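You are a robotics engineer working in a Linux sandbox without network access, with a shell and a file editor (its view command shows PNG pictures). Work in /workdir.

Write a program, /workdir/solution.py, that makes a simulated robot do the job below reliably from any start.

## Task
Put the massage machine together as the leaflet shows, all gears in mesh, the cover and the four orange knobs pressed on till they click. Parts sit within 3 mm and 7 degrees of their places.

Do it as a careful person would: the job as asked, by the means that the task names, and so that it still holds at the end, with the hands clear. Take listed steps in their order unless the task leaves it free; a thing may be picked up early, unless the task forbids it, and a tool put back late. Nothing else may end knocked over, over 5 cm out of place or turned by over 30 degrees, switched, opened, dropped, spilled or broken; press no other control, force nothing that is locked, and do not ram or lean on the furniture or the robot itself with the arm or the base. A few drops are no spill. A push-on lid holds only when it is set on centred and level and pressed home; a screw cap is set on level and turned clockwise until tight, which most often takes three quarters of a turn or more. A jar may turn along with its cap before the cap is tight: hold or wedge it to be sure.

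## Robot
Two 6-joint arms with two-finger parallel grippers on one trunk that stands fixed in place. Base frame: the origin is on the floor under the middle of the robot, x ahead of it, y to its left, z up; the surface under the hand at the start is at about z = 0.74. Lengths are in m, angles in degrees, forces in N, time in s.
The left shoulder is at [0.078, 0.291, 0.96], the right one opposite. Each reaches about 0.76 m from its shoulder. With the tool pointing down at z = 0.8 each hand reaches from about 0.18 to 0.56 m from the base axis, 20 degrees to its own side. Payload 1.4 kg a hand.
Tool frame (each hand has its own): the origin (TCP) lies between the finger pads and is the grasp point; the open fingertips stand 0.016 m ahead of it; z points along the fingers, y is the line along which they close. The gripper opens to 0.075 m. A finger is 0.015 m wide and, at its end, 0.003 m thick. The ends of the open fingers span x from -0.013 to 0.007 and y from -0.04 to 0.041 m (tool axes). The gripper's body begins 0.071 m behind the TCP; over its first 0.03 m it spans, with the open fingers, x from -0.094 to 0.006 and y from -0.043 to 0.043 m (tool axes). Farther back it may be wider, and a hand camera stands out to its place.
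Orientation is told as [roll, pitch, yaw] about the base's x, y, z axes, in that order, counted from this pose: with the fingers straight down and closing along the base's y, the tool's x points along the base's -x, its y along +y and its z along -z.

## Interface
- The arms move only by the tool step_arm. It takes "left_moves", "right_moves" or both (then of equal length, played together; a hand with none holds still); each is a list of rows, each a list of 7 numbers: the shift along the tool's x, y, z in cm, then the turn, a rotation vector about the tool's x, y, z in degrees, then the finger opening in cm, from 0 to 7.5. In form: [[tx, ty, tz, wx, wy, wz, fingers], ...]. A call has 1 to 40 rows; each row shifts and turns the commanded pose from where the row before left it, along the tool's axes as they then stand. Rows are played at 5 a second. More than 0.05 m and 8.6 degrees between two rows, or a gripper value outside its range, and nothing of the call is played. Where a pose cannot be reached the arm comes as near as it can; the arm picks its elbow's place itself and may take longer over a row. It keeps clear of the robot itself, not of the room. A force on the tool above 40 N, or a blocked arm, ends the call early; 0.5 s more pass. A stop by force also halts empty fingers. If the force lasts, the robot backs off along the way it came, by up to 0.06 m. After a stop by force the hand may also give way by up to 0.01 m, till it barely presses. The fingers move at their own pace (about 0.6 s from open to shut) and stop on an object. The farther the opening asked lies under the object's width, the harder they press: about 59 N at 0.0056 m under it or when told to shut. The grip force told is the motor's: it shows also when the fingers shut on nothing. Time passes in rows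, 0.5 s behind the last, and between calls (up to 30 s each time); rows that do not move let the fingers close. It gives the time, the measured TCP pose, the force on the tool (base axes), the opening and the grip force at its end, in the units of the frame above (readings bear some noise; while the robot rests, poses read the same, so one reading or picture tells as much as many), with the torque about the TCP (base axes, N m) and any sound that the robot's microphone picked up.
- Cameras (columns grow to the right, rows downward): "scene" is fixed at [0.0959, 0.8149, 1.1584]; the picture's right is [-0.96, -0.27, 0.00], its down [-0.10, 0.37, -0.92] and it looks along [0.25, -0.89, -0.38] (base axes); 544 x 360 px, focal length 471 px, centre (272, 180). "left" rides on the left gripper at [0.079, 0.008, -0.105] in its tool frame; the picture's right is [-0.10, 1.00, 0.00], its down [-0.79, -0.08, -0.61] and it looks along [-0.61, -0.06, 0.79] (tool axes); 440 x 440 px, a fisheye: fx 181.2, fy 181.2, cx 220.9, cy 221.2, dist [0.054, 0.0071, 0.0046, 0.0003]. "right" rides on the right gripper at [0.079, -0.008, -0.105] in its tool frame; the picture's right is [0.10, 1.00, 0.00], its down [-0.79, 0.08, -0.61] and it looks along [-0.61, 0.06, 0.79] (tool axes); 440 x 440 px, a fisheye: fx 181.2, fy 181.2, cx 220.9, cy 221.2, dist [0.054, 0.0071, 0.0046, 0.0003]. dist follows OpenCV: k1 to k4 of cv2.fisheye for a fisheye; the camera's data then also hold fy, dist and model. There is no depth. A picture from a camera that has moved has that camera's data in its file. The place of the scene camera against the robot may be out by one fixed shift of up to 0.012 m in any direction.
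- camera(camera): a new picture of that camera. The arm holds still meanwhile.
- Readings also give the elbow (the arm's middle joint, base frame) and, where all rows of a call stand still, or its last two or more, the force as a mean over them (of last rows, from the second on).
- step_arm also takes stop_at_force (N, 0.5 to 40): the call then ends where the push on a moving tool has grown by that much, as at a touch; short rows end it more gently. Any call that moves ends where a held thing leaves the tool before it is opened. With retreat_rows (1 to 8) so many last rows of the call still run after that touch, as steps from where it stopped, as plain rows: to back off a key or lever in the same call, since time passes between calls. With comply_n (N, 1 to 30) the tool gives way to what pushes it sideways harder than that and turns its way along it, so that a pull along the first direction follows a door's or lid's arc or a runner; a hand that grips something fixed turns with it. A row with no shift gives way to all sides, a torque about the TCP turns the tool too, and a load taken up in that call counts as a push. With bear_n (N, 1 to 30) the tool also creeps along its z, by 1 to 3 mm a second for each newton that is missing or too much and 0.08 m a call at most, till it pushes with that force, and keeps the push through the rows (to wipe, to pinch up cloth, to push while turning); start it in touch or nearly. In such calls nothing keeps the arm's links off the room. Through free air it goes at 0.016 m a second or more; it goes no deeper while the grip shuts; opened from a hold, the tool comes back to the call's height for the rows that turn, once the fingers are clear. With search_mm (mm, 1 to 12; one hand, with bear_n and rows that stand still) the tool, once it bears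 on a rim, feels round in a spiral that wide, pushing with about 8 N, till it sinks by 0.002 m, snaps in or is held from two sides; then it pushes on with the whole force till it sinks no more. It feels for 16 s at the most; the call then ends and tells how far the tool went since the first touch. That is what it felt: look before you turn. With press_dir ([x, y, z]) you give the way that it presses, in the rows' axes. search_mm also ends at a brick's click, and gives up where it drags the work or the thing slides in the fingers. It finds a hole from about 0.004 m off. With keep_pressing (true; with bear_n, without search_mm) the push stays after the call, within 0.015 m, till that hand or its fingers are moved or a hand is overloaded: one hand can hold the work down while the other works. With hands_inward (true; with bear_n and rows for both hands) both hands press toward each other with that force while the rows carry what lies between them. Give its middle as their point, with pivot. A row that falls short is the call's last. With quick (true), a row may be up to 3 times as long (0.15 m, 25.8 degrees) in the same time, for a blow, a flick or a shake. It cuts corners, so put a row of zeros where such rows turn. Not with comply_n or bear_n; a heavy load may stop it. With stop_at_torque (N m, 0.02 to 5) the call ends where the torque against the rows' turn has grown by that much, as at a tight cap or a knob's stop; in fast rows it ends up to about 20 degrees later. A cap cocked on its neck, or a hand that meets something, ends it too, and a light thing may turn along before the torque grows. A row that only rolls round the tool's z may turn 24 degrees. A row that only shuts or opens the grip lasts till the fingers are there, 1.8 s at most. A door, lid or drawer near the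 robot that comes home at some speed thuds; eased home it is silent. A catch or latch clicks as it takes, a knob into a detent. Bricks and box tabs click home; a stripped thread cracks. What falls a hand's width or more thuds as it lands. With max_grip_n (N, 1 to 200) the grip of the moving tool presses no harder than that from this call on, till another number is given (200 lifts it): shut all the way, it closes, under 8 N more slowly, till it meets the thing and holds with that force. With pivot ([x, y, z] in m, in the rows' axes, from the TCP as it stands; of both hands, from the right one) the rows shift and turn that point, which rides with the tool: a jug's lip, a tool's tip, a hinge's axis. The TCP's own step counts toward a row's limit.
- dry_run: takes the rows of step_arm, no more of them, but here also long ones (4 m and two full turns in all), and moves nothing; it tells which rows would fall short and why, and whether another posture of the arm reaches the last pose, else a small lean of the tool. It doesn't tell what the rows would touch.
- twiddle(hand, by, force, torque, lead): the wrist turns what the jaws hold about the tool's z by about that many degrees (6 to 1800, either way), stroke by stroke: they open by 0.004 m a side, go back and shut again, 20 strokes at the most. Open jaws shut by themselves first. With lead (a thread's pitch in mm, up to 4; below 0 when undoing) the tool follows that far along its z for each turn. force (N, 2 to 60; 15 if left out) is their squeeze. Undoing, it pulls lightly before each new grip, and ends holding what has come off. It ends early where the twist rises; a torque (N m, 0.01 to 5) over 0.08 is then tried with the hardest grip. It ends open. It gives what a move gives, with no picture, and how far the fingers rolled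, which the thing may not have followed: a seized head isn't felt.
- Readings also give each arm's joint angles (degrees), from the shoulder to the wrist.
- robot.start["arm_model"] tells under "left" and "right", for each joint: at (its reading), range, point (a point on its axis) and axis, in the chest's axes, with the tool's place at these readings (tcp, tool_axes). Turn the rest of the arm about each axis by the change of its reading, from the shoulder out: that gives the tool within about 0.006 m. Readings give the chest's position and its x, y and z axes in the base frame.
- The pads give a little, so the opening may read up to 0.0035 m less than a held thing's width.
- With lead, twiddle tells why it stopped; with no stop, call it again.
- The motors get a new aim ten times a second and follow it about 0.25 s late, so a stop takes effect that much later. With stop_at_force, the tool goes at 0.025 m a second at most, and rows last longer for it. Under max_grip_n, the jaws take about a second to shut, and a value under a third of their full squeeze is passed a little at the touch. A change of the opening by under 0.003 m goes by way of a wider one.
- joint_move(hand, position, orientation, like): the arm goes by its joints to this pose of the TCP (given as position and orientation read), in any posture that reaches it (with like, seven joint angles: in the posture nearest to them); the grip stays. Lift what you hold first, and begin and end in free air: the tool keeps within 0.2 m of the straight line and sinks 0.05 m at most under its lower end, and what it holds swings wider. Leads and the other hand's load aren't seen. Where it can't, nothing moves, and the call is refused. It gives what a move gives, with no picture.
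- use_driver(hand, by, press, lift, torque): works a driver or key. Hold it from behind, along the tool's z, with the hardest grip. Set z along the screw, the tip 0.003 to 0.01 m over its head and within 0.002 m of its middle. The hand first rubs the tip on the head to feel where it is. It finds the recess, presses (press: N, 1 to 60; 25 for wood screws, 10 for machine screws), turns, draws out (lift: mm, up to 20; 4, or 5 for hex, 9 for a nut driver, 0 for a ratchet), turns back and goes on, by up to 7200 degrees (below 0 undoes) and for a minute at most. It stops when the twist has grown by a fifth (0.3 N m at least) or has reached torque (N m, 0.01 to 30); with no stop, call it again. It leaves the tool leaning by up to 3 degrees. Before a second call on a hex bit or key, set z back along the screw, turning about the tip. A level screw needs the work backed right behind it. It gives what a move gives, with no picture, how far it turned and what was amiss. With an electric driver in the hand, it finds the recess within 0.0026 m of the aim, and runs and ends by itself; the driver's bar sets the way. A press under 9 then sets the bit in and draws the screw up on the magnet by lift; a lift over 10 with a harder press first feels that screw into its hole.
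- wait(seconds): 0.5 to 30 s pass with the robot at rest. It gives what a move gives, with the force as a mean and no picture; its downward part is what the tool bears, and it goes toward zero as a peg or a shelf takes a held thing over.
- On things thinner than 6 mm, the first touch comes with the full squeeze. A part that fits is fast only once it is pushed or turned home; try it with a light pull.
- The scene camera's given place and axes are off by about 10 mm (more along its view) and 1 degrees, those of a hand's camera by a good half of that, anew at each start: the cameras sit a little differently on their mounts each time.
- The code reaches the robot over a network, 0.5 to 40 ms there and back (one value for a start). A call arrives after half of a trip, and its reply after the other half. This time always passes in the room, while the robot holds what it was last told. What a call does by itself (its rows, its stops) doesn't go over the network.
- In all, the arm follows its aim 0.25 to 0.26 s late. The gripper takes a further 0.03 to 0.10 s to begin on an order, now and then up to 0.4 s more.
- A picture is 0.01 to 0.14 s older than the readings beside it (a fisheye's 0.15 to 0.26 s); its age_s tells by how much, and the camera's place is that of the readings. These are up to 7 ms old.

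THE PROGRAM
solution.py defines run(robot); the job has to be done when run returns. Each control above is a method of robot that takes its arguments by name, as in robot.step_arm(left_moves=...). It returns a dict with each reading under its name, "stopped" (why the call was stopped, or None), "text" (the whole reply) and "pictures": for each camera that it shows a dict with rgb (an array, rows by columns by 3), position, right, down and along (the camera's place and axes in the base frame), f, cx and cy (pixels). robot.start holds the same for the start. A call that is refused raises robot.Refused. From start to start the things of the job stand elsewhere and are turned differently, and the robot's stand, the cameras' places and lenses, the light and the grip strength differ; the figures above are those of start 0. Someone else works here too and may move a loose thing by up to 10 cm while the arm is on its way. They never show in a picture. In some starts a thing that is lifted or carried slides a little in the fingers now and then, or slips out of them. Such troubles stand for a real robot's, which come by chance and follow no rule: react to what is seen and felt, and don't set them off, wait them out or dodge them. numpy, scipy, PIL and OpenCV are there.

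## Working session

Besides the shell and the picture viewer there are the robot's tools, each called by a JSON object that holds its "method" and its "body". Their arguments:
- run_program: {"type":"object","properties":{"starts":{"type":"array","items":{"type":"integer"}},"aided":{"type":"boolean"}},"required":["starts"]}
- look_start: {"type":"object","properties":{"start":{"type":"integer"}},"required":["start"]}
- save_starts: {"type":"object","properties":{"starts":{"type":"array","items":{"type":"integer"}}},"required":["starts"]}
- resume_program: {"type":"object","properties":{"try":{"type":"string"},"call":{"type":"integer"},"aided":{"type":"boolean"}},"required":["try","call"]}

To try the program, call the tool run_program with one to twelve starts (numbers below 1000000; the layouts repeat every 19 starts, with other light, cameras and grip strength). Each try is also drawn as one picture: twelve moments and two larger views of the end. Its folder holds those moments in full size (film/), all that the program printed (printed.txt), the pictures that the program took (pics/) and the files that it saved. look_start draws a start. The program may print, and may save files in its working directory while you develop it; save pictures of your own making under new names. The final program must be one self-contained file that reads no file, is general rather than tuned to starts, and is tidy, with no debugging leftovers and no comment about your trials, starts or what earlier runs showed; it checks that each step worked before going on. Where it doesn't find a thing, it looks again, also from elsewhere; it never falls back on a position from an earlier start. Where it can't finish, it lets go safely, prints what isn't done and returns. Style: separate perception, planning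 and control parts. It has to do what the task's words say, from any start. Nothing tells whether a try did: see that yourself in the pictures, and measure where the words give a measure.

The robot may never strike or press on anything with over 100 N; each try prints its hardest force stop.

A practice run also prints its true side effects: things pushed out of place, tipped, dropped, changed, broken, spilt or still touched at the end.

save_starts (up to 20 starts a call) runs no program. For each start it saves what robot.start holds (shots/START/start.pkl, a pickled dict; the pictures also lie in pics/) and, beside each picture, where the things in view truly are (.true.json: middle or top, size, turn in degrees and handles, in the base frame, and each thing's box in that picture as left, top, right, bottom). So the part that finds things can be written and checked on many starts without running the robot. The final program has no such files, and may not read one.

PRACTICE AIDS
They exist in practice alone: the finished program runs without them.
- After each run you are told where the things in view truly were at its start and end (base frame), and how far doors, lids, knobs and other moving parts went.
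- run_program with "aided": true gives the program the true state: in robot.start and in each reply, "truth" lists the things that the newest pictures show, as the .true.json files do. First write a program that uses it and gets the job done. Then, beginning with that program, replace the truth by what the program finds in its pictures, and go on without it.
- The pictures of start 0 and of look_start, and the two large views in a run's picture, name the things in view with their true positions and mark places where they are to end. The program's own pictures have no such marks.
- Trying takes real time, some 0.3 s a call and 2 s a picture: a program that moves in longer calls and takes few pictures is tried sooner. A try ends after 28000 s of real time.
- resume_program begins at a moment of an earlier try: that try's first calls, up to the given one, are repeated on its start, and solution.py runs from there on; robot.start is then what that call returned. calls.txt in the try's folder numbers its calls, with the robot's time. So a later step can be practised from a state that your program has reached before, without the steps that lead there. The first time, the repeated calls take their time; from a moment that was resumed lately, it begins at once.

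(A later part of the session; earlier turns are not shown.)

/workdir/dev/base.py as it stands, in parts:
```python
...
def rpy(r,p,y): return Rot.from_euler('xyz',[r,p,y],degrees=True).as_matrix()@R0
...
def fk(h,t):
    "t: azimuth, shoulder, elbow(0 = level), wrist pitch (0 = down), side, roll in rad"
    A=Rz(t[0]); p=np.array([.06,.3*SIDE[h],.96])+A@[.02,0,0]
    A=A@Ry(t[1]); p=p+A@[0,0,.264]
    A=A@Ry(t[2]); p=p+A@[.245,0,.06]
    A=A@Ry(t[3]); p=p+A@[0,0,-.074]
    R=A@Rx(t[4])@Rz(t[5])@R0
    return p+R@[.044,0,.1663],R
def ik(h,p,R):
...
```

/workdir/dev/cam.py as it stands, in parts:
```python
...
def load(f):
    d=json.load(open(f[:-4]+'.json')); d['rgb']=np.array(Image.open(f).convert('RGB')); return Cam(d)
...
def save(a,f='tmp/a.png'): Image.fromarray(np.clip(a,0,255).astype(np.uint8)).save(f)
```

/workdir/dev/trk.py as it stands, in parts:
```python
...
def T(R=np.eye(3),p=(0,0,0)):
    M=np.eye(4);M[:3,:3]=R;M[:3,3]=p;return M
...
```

```bash
cd /workdir; cat > dev/plot.py <<'E'
import numpy as np,cv2
def scatter(series,w=520,h=380,title='',xl=None,yl=None):
    im=np.full((h,w,3),255,np.uint8);X=np.concatenate([s[0] for s in series]);Y=np.concatenate([s[1] for s in series])
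    xl=xl or (X.min(),X.max());yl=yl or (Y.min(),Y.max())
    f=lambda x,y:(int(40+(x-xl[0])/(xl[1]-xl[0]+1e-9)*(w-50)),int(h-25-(y-yl[0])/(yl[1]-yl[0]+1e-9)*(h-45)))
    for ax,l in enumerate((xl,yl)):
        st=10**np.floor(np.log10((l[1]-l[0])/3+1e-9));st*=1 if (l[1]-l[0])/st<12 else 2
        for v in np.arange(np.ceil(l[0]/st),l[1]/st+.01)*st:
            a,b=(f(v,yl[0]),f(v,yl[1])) if ax==0 else (f(xl[0],v),f(xl[1],v))
            cv2.line(im,a,b,(150,)*3 if abs(v)<1e-9 else (225,)*3);cv2.putText(im,f'{v:.3g}',(a[0]-10,h-8) if ax==0 else (2,a[1]+4),0,.35,(0,0,0))
    for s,c in zip(series,[(220,0,0),(0,0,220),(0,150,0),(200,120,0),(150,0,150),(0,150,150)]*3):
        for x,y in zip(*s[:2]): cv2.circle(im,f(x,y),2,c,-1)
    cv2.putText(im,title,(45,14),0,.45,(0,0,0));return im
E
cat > tmp/p1.py <<'E'
import sys;sys.path.insert(0,'dev')
from trk import *
from plot import *
np.set_printoptions(precision=2,suppress=True,linewidth=200)
L=pickle.load(open('runs/007_start1/log.pkl','rb'));h='left'
def q(r): return ik(h,np.array(r[h+'_position']),rpy(*r[h+'_orientation']))
A=[];D=[]
for i,(n,k,r) in enumerate(L):
    if k.get('tag')=='pulse':
        A.append(k['Q'][0]-k['Q'][1]);D.append(q(r)-q(L[i-1][2]))
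A=np.degrees(A);D=np.degrees(D)
o=[scatter([(A[:,j],D[:,j])],title=f'joint {j}') for j in range(6)]
save(np.vstack([np.hstack(o[:3]),np.hstack(o[3:])]))
# stiffness
def jac(t):
    p,R=fk(h,t);J=[]
    for d in np.eye(6)*1e-6:
        a,b=fk(h,t+d);J.append(np.r_[a-p,Rot.from_matrix(b@R.T).as_rotvec()]/1e-6)
    return np.array(J).T
E_=[];TT=[]
for n,k,r in pickle.load(open('runs/004_start3/log.pkl','rb'))[30:]:
    if n=='step_arm': t=q(r);E_.append(ik(h,*k['cmd'][h])-t);TT.append(jac(t).T@np.r_[r[h+'_wrist_force'],r[h+'_torque']])
E_=np.array(E_);TT=np.array(TT)
for j in range(6): c=np.polyfit(E_[:,j],TT[:,j],1);print(j,c,(TT[:,j]-np.polyval(c,E_[:,j])).std())
E
python3 tmp/p1.py
```

```text
0 [-34.26   0.11] 0.24222956714913824
1 [-12.63   0.1 ] 0.47438875397275837
2 [-123.45    0.03] 0.8671615585439394
3 [-24.35  -0.02] 0.6614576599113423
4 [-6.09 -0.01] 0.10671217061465203
5 [-7.07 -0.01] 0.08135068319651724
```

View /workdir/tmp/a.png

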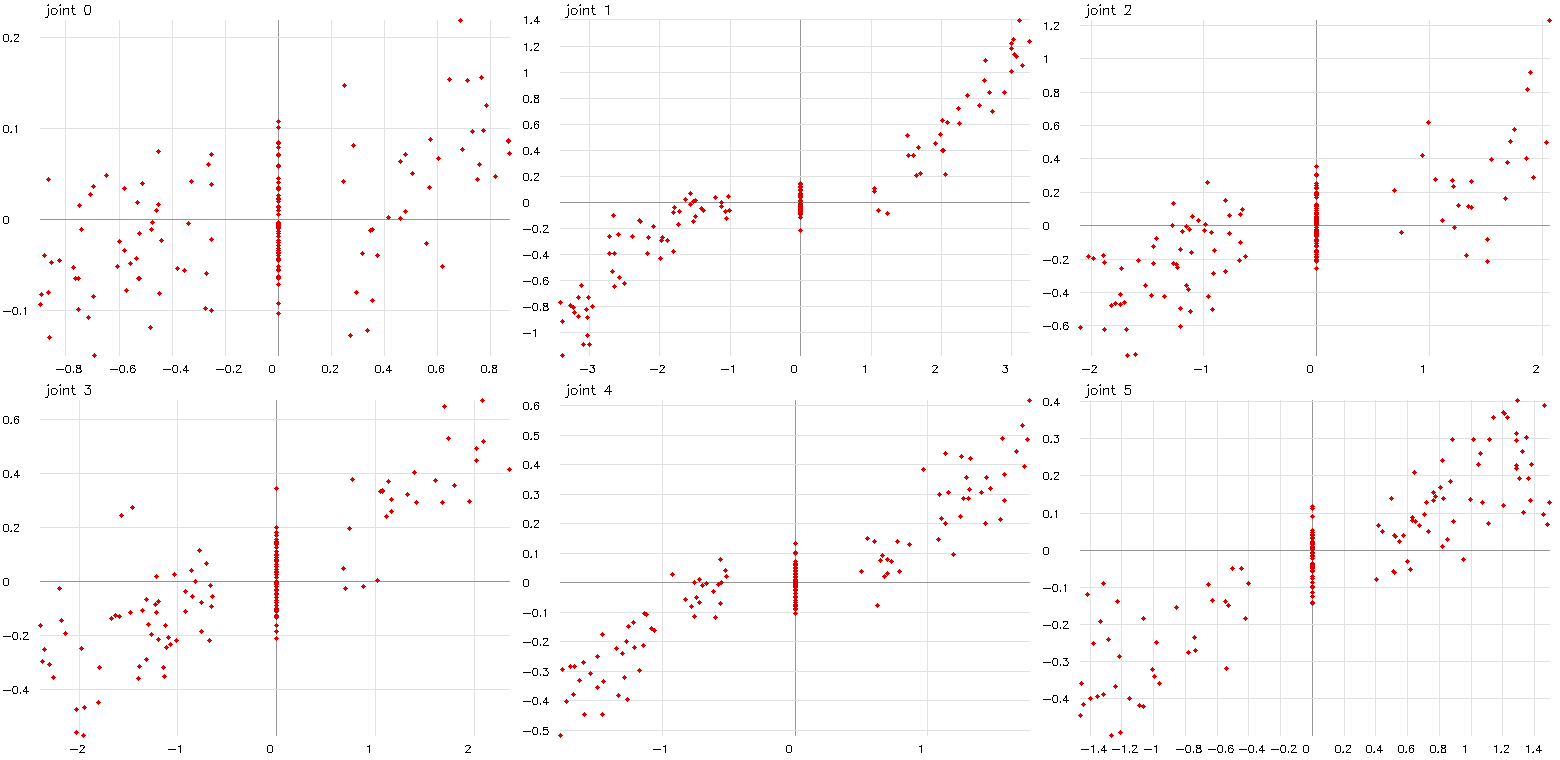

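```bash
cd /workdir && ls -la . dev tmp runs && cat dev/base.py
```

```text
.:
total 44
drwxr-xr-x  8 agent agent 4096 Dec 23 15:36 .
drwxr-xr-x 22 root  root  4096 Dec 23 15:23 ..
drwxr-xr-x  2 agent agent 4096 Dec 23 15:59 dev
drwxr-xr-x  2 agent agent 4096 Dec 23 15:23 pics
drwxr-xr-x  8 agent agent 4096 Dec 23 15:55 runs
drwxr-xr-x 21 agent agent 4096 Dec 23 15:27 shots
-rw-r--r--  1 agent agent 6887 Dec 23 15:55 solution.py
drwxr-xr-x  3 agent agent 4096 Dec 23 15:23 start0
drwxr-xr-x  2 agent agent 4096 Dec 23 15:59 tmp

dev:
total 52
drwxr-xr-x 2 agent agent 4096 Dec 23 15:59 .
drwxr-xr-x 8 agent agent 4096 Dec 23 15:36 ..
-rw-r--r-- 1 agent agent 4595 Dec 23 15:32 base.py
-rw-r--r-- 1 agent agent 1908 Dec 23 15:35 cam.py
-rw-r--r-- 1 agent agent 1080 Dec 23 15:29 e1.py
-rw-r--r-- 1 agent agent 1198 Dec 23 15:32 e2.py
-rw-r--r-- 1 agent agent 1713 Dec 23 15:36 e3.py
-rw-r--r-- 1 agent agent  668 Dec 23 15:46 e4.py
-rw-r--r-- 1 agent agent 2292 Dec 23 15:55 e5.py
-rw-r--r-- 1 agent agent  994 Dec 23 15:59 plot.py
-rw-r--r-- 1 agent agent 8183 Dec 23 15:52 trk.py

runs:
total 32
drwxr-xr-x 8 agent agent 4096 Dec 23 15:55 .
drwxr-xr-x 8 agent agent 4096 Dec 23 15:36 ..
drwxr-xr-x 3 agent agent 4096 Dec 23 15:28 002_start3
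drwxr-xr-x 4 agent agent 4096 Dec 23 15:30 003_start0
drwxr-xr-x 4 agent agent 4096 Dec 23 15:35 004_start3
drwxr-xr-x 4 agent agent 4096 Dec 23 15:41 005_start3
drwxr-xr-x 4 agent agent 4096 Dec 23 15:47 006_start4
drwxr-xr-x 4 agent agent 4096 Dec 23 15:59 007_start1

tmp:
total 8080
drwxr-xr-x 2 agent agent    4096 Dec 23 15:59 .
drwxr-xr-x 8 agent agent    4096 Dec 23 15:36 ..
-rw-r--r-- 1 agent agent   25828 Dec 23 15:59 a.png
-rw-r--r-- 1 agent agent    1003 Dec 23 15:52 a1.py
-rw-r--r-- 1 agent agent    2842 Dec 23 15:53 a2.py
-rw-r--r-- 1 agent agent 1686853 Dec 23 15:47 b.png
-rw-r--r-- 1 agent agent    2006 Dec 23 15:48 f1.py
-rw-r--r-- 1 agent agent    2156 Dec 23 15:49 f2.py
-rw-r--r-- 1 agent agent  399343 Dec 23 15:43 h1.pkl
-rw-r--r-- 1 agent agent    1590 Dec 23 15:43 h1.py
-rw-r--r-- 1 agent agent    1115 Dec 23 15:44 h2.py
-rw-r--r-- 1 agent agent  396180 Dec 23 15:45 h3.pkl
-rw-r--r-- 1 agent agent    4017 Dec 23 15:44 h3.py
-rw-r--r-- 1 agent agent     680 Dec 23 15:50 h4.py
-rw-r--r-- 1 agent agent  396216 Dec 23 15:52 h5.pkl
-rw-r--r-- 1 agent agent    2509 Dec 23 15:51 h5.py
-rw-r--r-- 1 agent agent    1346 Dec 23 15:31 k.py
-rw-r--r-- 1 agent agent     729 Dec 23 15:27 l.py
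-rw-r--r-- 1 agent agent    1079 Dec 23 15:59 p1.py
-rw-r--r-- 1 agent agent 1769073 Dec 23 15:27 sc0.png
-rw-r--r-- 1 agent agent 1763500 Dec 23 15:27 sc1.png
-rw-r--r-- 1 agent agent 1762087 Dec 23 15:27 sc2.png
-rw-r--r-- 1 agent agent     617 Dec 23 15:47 v.py
import numpy as np, pickle, os, time, json
from scipy.spatial.transform import Rotation as Rot
R0=np.diag([-1.,1.,-1.])
def rpy(r,p,y): return Rot.from_euler('xyz',[r,p,y],degrees=True).as_matrix()@R0
def torpy(R): return Rot.from_matrix(R@R0).as_euler('xyz',degrees=True)
class Rig:
    def __init__(s,robot):
        s.robot=robot; s.last=robot.start; s.log=[('start',{},robot.start)]
        s.cmd={h:s.pose(h) for h in('left','right')}
        s.grip={h:7.5 for h in('left','right')}
    def pose(s,h): return np.array(s.last[h+'_position']),rpy(*s.last[h+'_orientation'])
    def call(s,name,**k):
        r=getattr(s.robot,name)(**k)
        s.log.append((name,dict(k,cmd={h:(c[0].copy(),c[1].copy()) for h,c in s.cmd.items()}),r))
        if 'left_position' in r: s.last=r
        return r
    def rows(s,h,p,R,step=0.03,ang=6,n=None):
        p0,Ra=s.cmd[h]; p=np.array(p,float)
        rv=Rot.from_matrix(Ra.T@R).as_rotvec()
        n=n or max(1,int(np.ceil(max(np.linalg.norm(p-p0)/step,np.degrees(np.linalg.norm(rv))/ang))))
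        out=[]
        for i in range(n):
            Ri=Ra@Rot.from_rotvec(rv*i/n).as_matrix()
            out.append([*map(float,Ri.T@(p-p0)/n*100),*map(float,np.degrees(rv)/n),s.grip[h]])
        return out
    def go(s,h,p,R,step=0.03,ang=6,n=None,hold=0,show=True,**k):
        rows=s.rows(h,p,R,step,ang,n)+[[0,0,0,0,0,0,s.grip[h]]]*hold
        s.cmd[h]=(np.array(p,float),R)
        r=s.call('step_arm',**{h+'_moves':rows},**k)
        if show: s.show(h)
        return r
    def show(s,h):
        r=s.last
        print(h,'t',r['time'],'cmd',np.round(s.cmd[h][0],4),np.round(torpy(s.cmd[h][1]),1),'err mm',np.round((s.pose(h)[0]-s.cmd[h][0])*1e3,1),'ori',r[h+'_orientation'],'F',r[h+'_wrist_force'],'g',r[h+'_grip_width'],r['stopped'] or '')
    def pic(s,h):
        return s.call('camera',camera=h)
    def save(s,name='log.pkl'):
        pickle.dump(s.log,open(name,'wb'))
SIDE={'left':1,'right':-1}
def Rx(a): c,s=np.cos(a),np.sin(a); return np.array([[1,0,0],[0,c,-s],[0,s,c]])
def Ry(a): c,s=np.cos(a),np.sin(a); return np.array([[c,0,s],[0,1,0],[-s,0,c]])
def Rz(a): c,s=np.cos(a),np.sin(a); return np.array([[c,-s,0],[s,c,0],[0,0,1]])
FORE=np.hypot(.245,.06); FA=np.arctan2(.06,.245)
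def fk(h,t):
    "t: azimuth, shoulder, elbow(0 = level), wrist pitch (0 = down), side, roll in rad"
    A=Rz(t[0]); p=np.array([.06,.3*SIDE[h],.96])+A@[.02,0,0]
    A=A@Ry(t[1]); p=p+A@[0,0,.264]
    A=A@Ry(t[2]); p=p+A@[.245,0,.06]
    A=A@Ry(t[3]); p=p+A@[0,0,-.074]
    R=A@Rx(t[4])@Rz(t[5])@R0
    return p+R@[.044,0,.1663],R
def ik(h,p,R):
    w=np.array(p)-R@[.044,0,.1663]-[.06,.3*SIDE[h],.96]
    az=np.arctan2(w[1],w[0]); M=Rz(-az)@R@R0
    b=np.arctan2(M[0,2],M[2,2]); side=-np.arcsin(M[1,2]); roll=np.arctan2(M[1,0],M[1,1])
    r=np.hypot(w[0],w[1])-.02+.074*np.sin(b); z=w[2]+.074*np.cos(b)
    d=np.hypot(r,z); c=(d*d-.264**2-FORE**2)/(2*.264*FORE)
    if abs(c)>1: return None
    bend=np.arccos(c); sh=np.arctan2(r,z)-np.arctan2(FORE*np.sin(bend),.264+FORE*c)
    el=bend-np.pi/2+FA
    return np.array([az,sh,el,b-sh-el,side,roll])
def joints(h,r):
    q=r[h+'_joint angles']; s=SIDE[h]
    return np.radians([-s*q[0],q[1],q[3]-90,q[4]-90,s*(q[5]-90),s*q[6]])
LO=np.radians([-140,-88,-88,-178,-88,-118]);HI=np.radians([140,118,85,-2,88,118])
def ok(h,p,R,m=2):
    t=ik(h,p,R)
    return t is not None and np.all(t>LO+np.radians(m)) and np.all(t<HI-np.radians(m)) and t[2]>np.radians(-65)
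def jrows(s,h,t1,n=None,step=.03,ang=6):
    "rows that follow a straight line in joint space"
    t0=ik(h,*s.cmd[h])
    if n is None:
        P=[fk(h,t0+(t1-t0)*u) for u in np.linspace(0,1,21)]
        n=max(1,int(np.ceil(20*max(max(np.linalg.norm(a[0]-b[0])/step,np.degrees(Rot.from_matrix(a[1].T@b[1]).magnitude())/ang) for a,b in zip(P,P[1:])))))
    return path_rows(s,h,[fk(h,t0+(t1-t0)*(i+1)/n) for i in range(n)])
def path_rows(s,h,P):
    out=[];p0,Ra=s.cmd[h]
    for p,R in P:
        out.append([*map(float,Ra.T@(p-p0)*100),*map(float,Rot.from_matrix(Ra.T@R).as_rotvec(degrees=True)),s.grip[h]]); p0,Ra=p,R
    s.cmd[h]=(p0,Ra)
    return out
def jgo(s,h,t1,n=None,hold=0,show=False,**k):
    rows=jrows(s,h,t1,n)+[[0,0,0,0,0,0,s.grip[h]]]*hold
    for i in range(0,len(rows),40): r=s.call('step_arm',**{h+'_moves':rows[i:i+40]},**k)
    if 'reach' in r['text'] or r['stopped']: print('!!',r['stopped'],[l for l in r['text'].split('\n') if 'reach' in l])
    if show: s.show(h)
    return r
def pgo(s,h,p,R,**k):
    if not ok(h,p,R): print('unreachable',p,torpy(R)); return None
    return jgo(s,h,ik(h,p,R),**k)
Rig.jgo=jgo;Rig.pgo=pgo
```

```bash
cd /workdir && cat dev/trk.py dev/cam.py && cat dev/e5.py
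```

```text
import numpy as np, cv2
from scipy.spatial.transform import Rotation as Rot
from cam import *
from base import *
def T(R=np.eye(3),p=(0,0,0)):
    M=np.eye(4);M[:3,:3]=R;M[:3,3]=p;return M
def inv(M): return T(M[:3,:3].T,-M[:3,:3].T@M[:3,3])
def ap(M,X): return np.asarray(X)@M[:3,:3].T+M[:3,3]
def ex(d): return T(Rot.from_rotvec(d[3:]).as_matrix(),d[:3])
def lg(M): return np.r_[M[:3,3],Rot.from_matrix(M[:3,:3]).as_rotvec()]
STEP,RIDGE,VALLEY,LIGHT,DARK,COOL,WARM,RED=range(8)
def seg(a,b,n):
    a,b=np.array(a,float),np.array(b,float);u=(np.arange(n)+.5)/n
    return a+u[:,None]*(b-a),np.tile((b-a)/np.linalg.norm(b-a),(n,1))
def arc(c,r,z,n,a0=0,a1=360):
    a=np.radians(a0+(a1-a0)*(np.arange(n)+.5)/n)
    return np.c_[c[0]+r*np.cos(a),c[1]+r*np.sin(a),np.full(n,z)],np.c_[-np.sin(a),np.cos(a),np.zeros(n)]
def cat(L): return np.vstack([l[0] for l in L]),np.vstack([l[1] for l in L])
def rrect(a,b,r,z,n=(40,26,5)):
    return cat([seg((a,-b+r,z),(a,b-r,z),n[1]),arc((a-r,b-r),r,z,n[2],0,90),seg((a-r,b,z),(r-a,b,z),n[0]),arc((r-a,b-r),r,z,n[2],90,180),
      seg((-a,b-r,z),(-a,r-b,z),n[1]),arc((r-a,r-b),r,z,n[2],180,270),seg((r-a,-b,z),(a-r,-b,z),n[0]),arc((a-r,r-b),r,z,n[2],270,360)])
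class Img:
    def __init__(s,c,mask=None):
        s.c=c;s.f=c.rgb.astype(np.float32);s.g=cv2.GaussianBlur(s.f,(0,0),.5)
        yy,xx=np.mgrid[:440,:440];s.ok=np.hypot(xx-219.5,yy-219.5)<215
        s.k=1;s.kg=1
        if mask is not None: s.ok&=~mask
def cands(im,uv,nrm,kind,S,K=3):
    st=.5;s=np.arange(-S-2.5,S+2.51,st);tan=nrm[:,::-1]*[1,-1]
    P=0
    for t in (-1.2,0,1.2):
        q=(uv[:,None]+s[None,:,None]*nrm[:,None]+t*tan[:,None]).astype(np.float32)
        P=P+cv2.remap(im.g,q[...,0],q[...,1],cv2.INTER_CUBIC,borderMode=cv2.BORDER_REPLICATE)/3
    Y=P.mean(-1);m=Y[:,5:-5]+25
    d=P[:,6:-4]-P[:,4:-6]
    step=np.sqrt((d**2).mean(-1))
    l,r=Y[:,5:-5]-Y[:,1:-9],Y[:,5:-5]-Y[:,9:-1]
    rid=(l+r)/2*.6
    dy=d.mean(-1);dc=(d[...,2]*im.k-d[...,0])*2.5;dr=(d[...,0]-d[...,1]*im.kg)*.8
    r=np.stack([step,rid,-rid,dy,-dy,dc,-dc,dr])[kind.astype(int),np.arange(len(kind))]
    s=s[5:-5]
    pk=np.zeros_like(r);mid=r[:,1:-1]
    pk[:,1:-1]=np.where((mid>r[:,:-2])&(mid>=r[:,2:])&(mid>0),mid/m[:,1:-1],0)
    q=np.clip(np.rint(uv[:,None]+s[None,:,None]*nrm[:,None]).astype(int),0,439)
    pk*=im.ok[q[...,1],q[...,0]]
    j=np.argsort(-pk,1)[:,:K];i=np.arange(len(uv))[:,None];w=pk[i,j];j=np.clip(j,1,len(s)-2)
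    a,b,c=r[i,j-1],r[i,j],r[i,j+1]
    off=s[j]+st*np.clip(.5*(a-c)/np.minimum(a-2*b+c,-1e-6),-.5,.5)
    w=np.clip((w-.012)/.06,0,1)
    return off,w
def track(im,M,model,prior=None,sched=((8,4),(5,2),(3,1),(2,.6)),its=4,M0=None):
    c=im.c;M0=M.copy() if M0 is None else M0
    Lp=np.diag(1/np.array(prior if prior is not None else [30,30,30,.2,.2,.2])**2)
    for S,sig in sched:
        X,Tn,kind=model(inv(M)[:3,3])[:3]
        Y=ap(M,X);uv=c.pc(Y);t=c.pc(ap(M,X+.1*Tn))-uv;ln=np.linalg.norm(t,axis=1)
        n=t[:,::-1]*[1,-1]/ln[:,None]
        q=np.clip(np.rint(uv).astype(int),0,439);vis=im.ok[q[:,1],q[:,0]]
        X,uv,n,kind=X[vis],uv[vis],n[vis],kind[vis]
        if len(X)<10: return M,0,None
        off,w=cands(im,uv,n,kind,S,3 if S<6 else 5)
        for _ in range(its):
            u0=c.pc(ap(M,X));e=off-((u0-uv)*n).sum(1)[:,None]
            J=np.stack([((c.pc(ap(M@ex(d),X))-u0)*n).sum(1) for d in np.diag([1e-2]*3+[1e-4]*3)],1)/([1e-2]*3+[1e-4]*3)
            p=w*np.exp(-.5*(e/sig)**2);W=p.sum(1)+1e-9;eb=(p*e).sum(1)/W;W=W/(W+.3)
            A=(J.T*W)@J/sig**2/4
            d=np.linalg.solve(A+Lp,(J.T*W)@eb/sig**2/4-Lp@lg(inv(M0)@M));M=M@ex(d)
    return M,p.max(1).sum()/len(X),dict(X=X,uv=uv,n=n,eb=eb,W=W,kind=kind,A=A,vis=vis,J=J)
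def draw(c,M,X,sc=2,col=(0,255,0),img=None):
    if img is None: img=cv2.resize(np.clip(c.rgb*1.3,0,255).astype(np.uint8),None,fx=sc,fy=sc,interpolation=cv2.INTER_CUBIC)
    for u in (c.pc(ap(M,X))+.5)*sc-.5:
        if np.all(np.abs(u)<5000): cv2.circle(img,tuple(np.rint(u*16).astype(int)),8,col,-1,cv2.LINE_AA,4)
    return img
def inside(X,eye,a=107,b=72,z=50):
    t=(z-X[:,2])/(eye[2]-X[:,2]);Q=X+t[:,None]*(eye-X)
    return (np.abs(Q[:,0])<a-2)&(np.abs(Q[:,1])<b-2)
def nominal(h):
    s=SIDE[h];z=np.array([-.61,-.0612*s,.79]);z/=np.linalg.norm(z);x=np.array([-.1*s,.995,0]);x-=z*(x@z);x/=np.linalg.norm(x)
    return T(np.c_[x,np.cross(z,x),z],[79,8*s,-105.2])

def bundle(views,build,P,keys,its=4,prior=None,reg=.01,S=2,sig=.7,verbose=True,inner=6):
    "views: dict(im,M,arg[,M0,key]); build(P,arg,eye)->X,T,kind,visible. keys may hold f,cx,cy (shared lens changes)"
    ids={}
    for i,v in enumerate(views): ids.setdefault(v.setdefault('key',('v',i)),len(ids))
    nk=len(keys);N=nk+6*len(ids);eps=np.array([1e-2]*3+[1e-4]*3)
    def pr(v,P,M,idx):
        c=v['im'].c;u=c.pc(ap(M,build(P,v['arg'],v['eye'])[0][idx]))
        m=u-[c.cx,c.cy];r2=(m**2).sum(1)[:,None]/200**2
        return u+m*(P.get('df',0)+P.get('dk',0)*r2)/100+[P.get('dcx',0),P.get('dcy',0)]
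    for it in range(its):
        for v in views:
            M=v['M'];c=v['im'].c;v['eye']=inv(M)[:3,3];X,Tn,k,vis=build(P,v['arg'],v['eye']);idx=np.where(vis)[0]
            uv=pr(v,P,M,idx);q=np.clip(np.rint(uv).astype(int),0,439);g=v['im'].ok[q[:,1],q[:,0]];idx=idx[g];uv=uv[g]
            t=c.pc(ap(M,X[idx]+.1*Tn[idx]))-c.pc(ap(M,X[idx]));n=t[:,::-1]*[1,-1]/np.linalg.norm(t,axis=1)[:,None]
            off,w=cands(v['im'],uv,n,k[idx],S)
            J=np.stack([((pr(v,{**P,a:P[a]+.01},M,idx)-uv)*n).sum(1)/.01 for a in keys]+[((pr(v,P,M@ex(d),idx)-uv)*n).sum(1)/e for d,e in zip(np.diag(eps),eps)],1)
            v['lin']=(J,off,w,np.r_[np.arange(nk),nk+6*ids[v['key']]+np.arange(6)]);v['idx']=idx
        x=np.zeros(N)
        for _ in range(inner):
            A=np.diag(np.r_[np.full(nk,reg),np.full(N-nk,1e-6)]);b=np.zeros(N);seen=set()
            for v in views:
                J,off,w,ix=v['lin'];e=off-(J@x[ix])[:,None];p=w*np.exp(-.5*(e/sig)**2);W=p.sum(1)+1e-9;eb=(p*e).sum(1)/W;W=W/(W+.3)
                v['sc']=p.max(1).mean();v['eb']=eb;v['W']=W
                A[np.ix_(ix,ix)]+=(J.T*W)@J;b[ix]+=(J.T*W)@eb
                if prior is not None and v['key'] not in seen:
                    seen.add(v['key']);l=1/np.array(prior)**2;j=ix[nk:];A[j,j]+=l;b[j]-=l*(lg(inv(v['M0'])@v['M'])+x[j])
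            x+=np.linalg.solve(A,b)
        for k,d in zip(keys,x): P[k]+=d
        for v in views: v['M']=v['M']@ex(x[v['lin'][3][nk:]])
    if verbose: print('score',np.round(np.percentile([v['sc'] for v in views],[10,50,90]),2),{k:round(float(P[k]),2) for k in keys})
    return P

def finger_mask(c,mount,w,grow=2):
    m=np.zeros((440,440),np.uint8);M=inv(mount)
    O=np.array([(5.5,0,16),(5.5,2.85,16),(4.7,7.1,-6.3),(6.4,14.3,-29.3),(6.9,23.2,-52.3),(6.9,26,-62),(-20,26,-62),(-60,2.5,-62),(-51.8,2.46,-35.3),(-22.7,.33,-3.3),(-5.9,0,16)])
    def fill(P):
        P=np.vstack([a+np.linspace(0,1,6)[:-1,None]*(b-a) for a,b in zip(P,np.roll(P,-1,0))])
        cv2.fillPoly(m,[np.rint(c.pc(ap(M,P))*16).astype(np.int32)],1,shift=4)
    for s in (1,-1):
        Q=(O+[0,w/2,0])*[1,s,1];fill(Q);fill(np.vstack([Q[:6],[(6.9,s*(w/2+1),-62)]]))
    fill(np.array([(7,-44,-60),(7,44,-60),(-12,50,-110),(-12,34,-200),(-12,-34,-200),(-12,-50,-110)]))
    return cv2.dilate(m,cv2.getStructuringElement(cv2.MORPH_ELLIPSE,(2*grow+1,)*2))>0
def finger_model(w):
    out=[]
    for s in (1,-1):
        f=lambda x,y,z:(x,s*(y+w/2),z)
        L=[seg(f(5.5,3.15,14),f(4.7,7.1,-6.3),7),seg(f(4.7,7.6,-8.3),f(6.4,14.3,-29.3),8),seg(f(6.4,14.3,-29.3),f(6.9,23.2,-52.3),10),seg(f(5.5,1.1,16),f(5.5,.5,16),3)]
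        L[-1]=(L[-1][0],-L[-1][1])
        L+=[seg(f(-4.9,0,16),f(3.5,0,16),3),seg(f(-22.7,.33,-3.3),f(-6.9,0,15),8),seg(f(-51.8,2.46,-35.3),f(-22.7,.33,-3.3),10)]
        X,Tn=cat(L);out.append((X,Tn*s))
    X,Tn=cat(out);return lambda eye:(X,Tn,np.full(len(X),LIGHT))
def fit_mount(c,h,w):
    im=Img(c);M0=inv(nominal(h));best=(0,);ax=nominal(h)[:3,2]
    for d in (-12,-6,0,6,12):
      for e in ((0,0,0),(0,5,0),(0,-5,0),(4,0,3),(-4,0,-3)):
        M,sc,_=track(im,M0@ex(np.r_[ax*d+e,0,0,0]),finger_model(w),[6]*3+[.006]*3,M0=M0)
        if sc>best[0]: best=(sc,M)
    return inv(best[1]),best[0]
import numpy as np, cv2, json
from PIL import Image
class Cam:
    def __init__(s,d):
        s.p=np.array(d['position'],float); M=np.c_[d['right'],d['down'],d['along']]
        u,_,v=np.linalg.svd(M); s.R=u@v
        s.f=d['f'];s.cx=d['cx'];s.cy=d['cy'];s.k=np.array(d['dist']) if 'dist' in d else None
        s.rgb=d.get('rgb')
    def pc(s,X):
        if s.k is None: return X[...,:2]/X[...,2:]*s.f+[s.cx,s.cy]
        r=np.hypot(X[...,0],X[...,1])+1e-12; t=np.arctan2(r,X[...,2]); t2=t*t;k=s.k
        d=s.f*t*(1+t2*(k[0]+t2*(k[1]+t2*(k[2]+t2*k[3]))))/r
        return X[...,:2]*d[...,None]+[s.cx,s.cy]
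    def proj(s,X): return s.pc((np.asarray(X)-s.p)@s.R)
    def rayc(s,uv):
        m=(np.asarray(uv,float)-[s.cx,s.cy])/s.f
        if s.k is None:
            v=np.concatenate([m,np.ones_like(m[...,:1])],-1); return v/np.linalg.norm(v,axis=-1,keepdims=True)
        d=np.linalg.norm(m,axis=-1)+1e-12;t=d.copy();k=s.k
        for _ in range(12):
            t2=t*t;t=d/(1+t2*(k[0]+t2*(k[1]+t2*(k[2]+t2*k[3]))))
        return np.concatenate([m*(np.sin(t)/d)[...,None],np.cos(t)[...,None]],-1)
    def ray(s,uv): return s.rayc(uv)@s.R.T
    def at(s,uv,z):
        r=s.ray(uv); return s.p+r*((z-s.p[2])/r[...,2])[...,None]
def load(f):
    d=json.load(open(f[:-4]+'.json')); d['rgb']=np.array(Image.open(f).convert('RGB')); return Cam(d)
def look(c,target,half,n=400,up=None):
    "pinhole view aimed at a point; half = half width in m at that point"
    z=np.array(target)-c.p;d=np.linalg.norm(z);z/=d
    y=-np.array(up,float) if up is not None else c.R[:,1]
    x=np.cross(y,z);x/=np.linalg.norm(x);y=np.cross(z,x)
    u=np.linspace(-half,half,n);U,V=np.meshgrid(u,u)
    uv=c.proj(np.array(target)+U[...,None]*x+V[...,None]*y).astype(np.float32)
    return cv2.remap(c.rgb,uv[...,0],uv[...,1],cv2.INTER_CUBIC)
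def save(a,f='tmp/a.png'): Image.fromarray(np.clip(a,0,255).astype(np.uint8)).save(f)
def run(robot):
    g=Rig(robot);rng=np.random.default_rng(1)
    np.set_printoptions(precision=2,suppress=True,linewidth=200)
    try:
        g.pgo('right',[0.25,-0.40,0.95],rpy(0,0,0))
        h='left';t=ik(h,[0.40,0.05,0.83],rpy(0,0,-30))
        def q(): return ik(h,*g.pose(h))
        def play(Q,**k):
            g.call('step_arm',**{h+'_moves':path_rows(g,h,[fk(h,x) for x in Q])},**k);g.log[-1][1]['Q']=np.array(Q)
        g.jgo(h,t+[0,-.2,0,.1,0,0]);g.jgo(h,t,hold=3)
        for i in range(6):
            g.call('wait',seconds=1.0);print('rest',np.degrees(q()-t))
        db=np.radians([.3,1.15,.7,.8,.6,.5])
        # pulses
        for i in range(150):
            a=q();s=np.where(np.abs(a-t)>np.radians(1.5),np.sign(t-a),rng.choice([-1,1],6));amp=s*db*rng.uniform(.8,3,6)*(rng.random(6)<.6)
            play([a]);a=q()
            play([a+amp,a,a]);g.log[-1][1]['tag']='pulse'
        # decaying dither
        for i in range(24):
            goal=t+np.radians(rng.uniform(-1,1,6));n=[6,10,16][i%3]
            play([goal+db*2.5*(1-k/n)*(-1)**k for k in range(n)]+[goal]*2);print('dither',n,np.degrees(q()-goal),(g.pose(h)[0]-fk(h,goal)[0])*1e3)
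        # straight descents
        for i in range(9):
            g.jgo(h,ik(h,[0.40,0.05,0.87],rpy(0,0,-30)));n=[2,5,15][i%3]
            play([ik(h,[0.40,0.05,0.87-.04*(k+1)/n],rpy(0,0,-30)) for k in range(n)]+[t]);print('descent',n,np.degrees(q()-t),(g.pose(h)[0]-fk(h,t)[0])*1e3)
        # press on the table, stop, resync
        g.grip[h]=0
        g.pgo(h,[.3,.4,.86],rpy(0,0,0));g.pgo(h,[.28,.42,.78],rpy(0,0,0),show=True)
        for z in np.arange(.77,.70,-.01): g.go(h,[.28,.42,z],rpy(0,0,0),hold=3)
        g.go(h,[.28,.42,.79],rpy(0,0,0),hold=2)
        r=g.go(h,[.28,.42,.73],rpy(0,0,0),step=.004,stop_at_force=5);print(r['text'])
        g.go(h,[.28,.42,.73],rpy(0,0,0));g.go(h,[.28,.42,.76],rpy(0,0,0),hold=2)
        r=g.call('joint_move',hand=h,position=[.28,.42,.80],orientation=[0,0,0]);print(r['text'][:200]);g.cmd[h]=(np.array([.28,.42,.80]),rpy(0,0,0));g.show(h)
        g.go(h,[.28,.42,.80],rpy(0,0,0),hold=3)
        r=g.call('joint_move',hand=h,position=[.28,.42,.80],orientation=[0,0,0]);g.show(h)
        print(g.call('dry_run',left_moves=[[0,0,-100,0,0,0,0]])['text'])
    finally:
        g.save()
```

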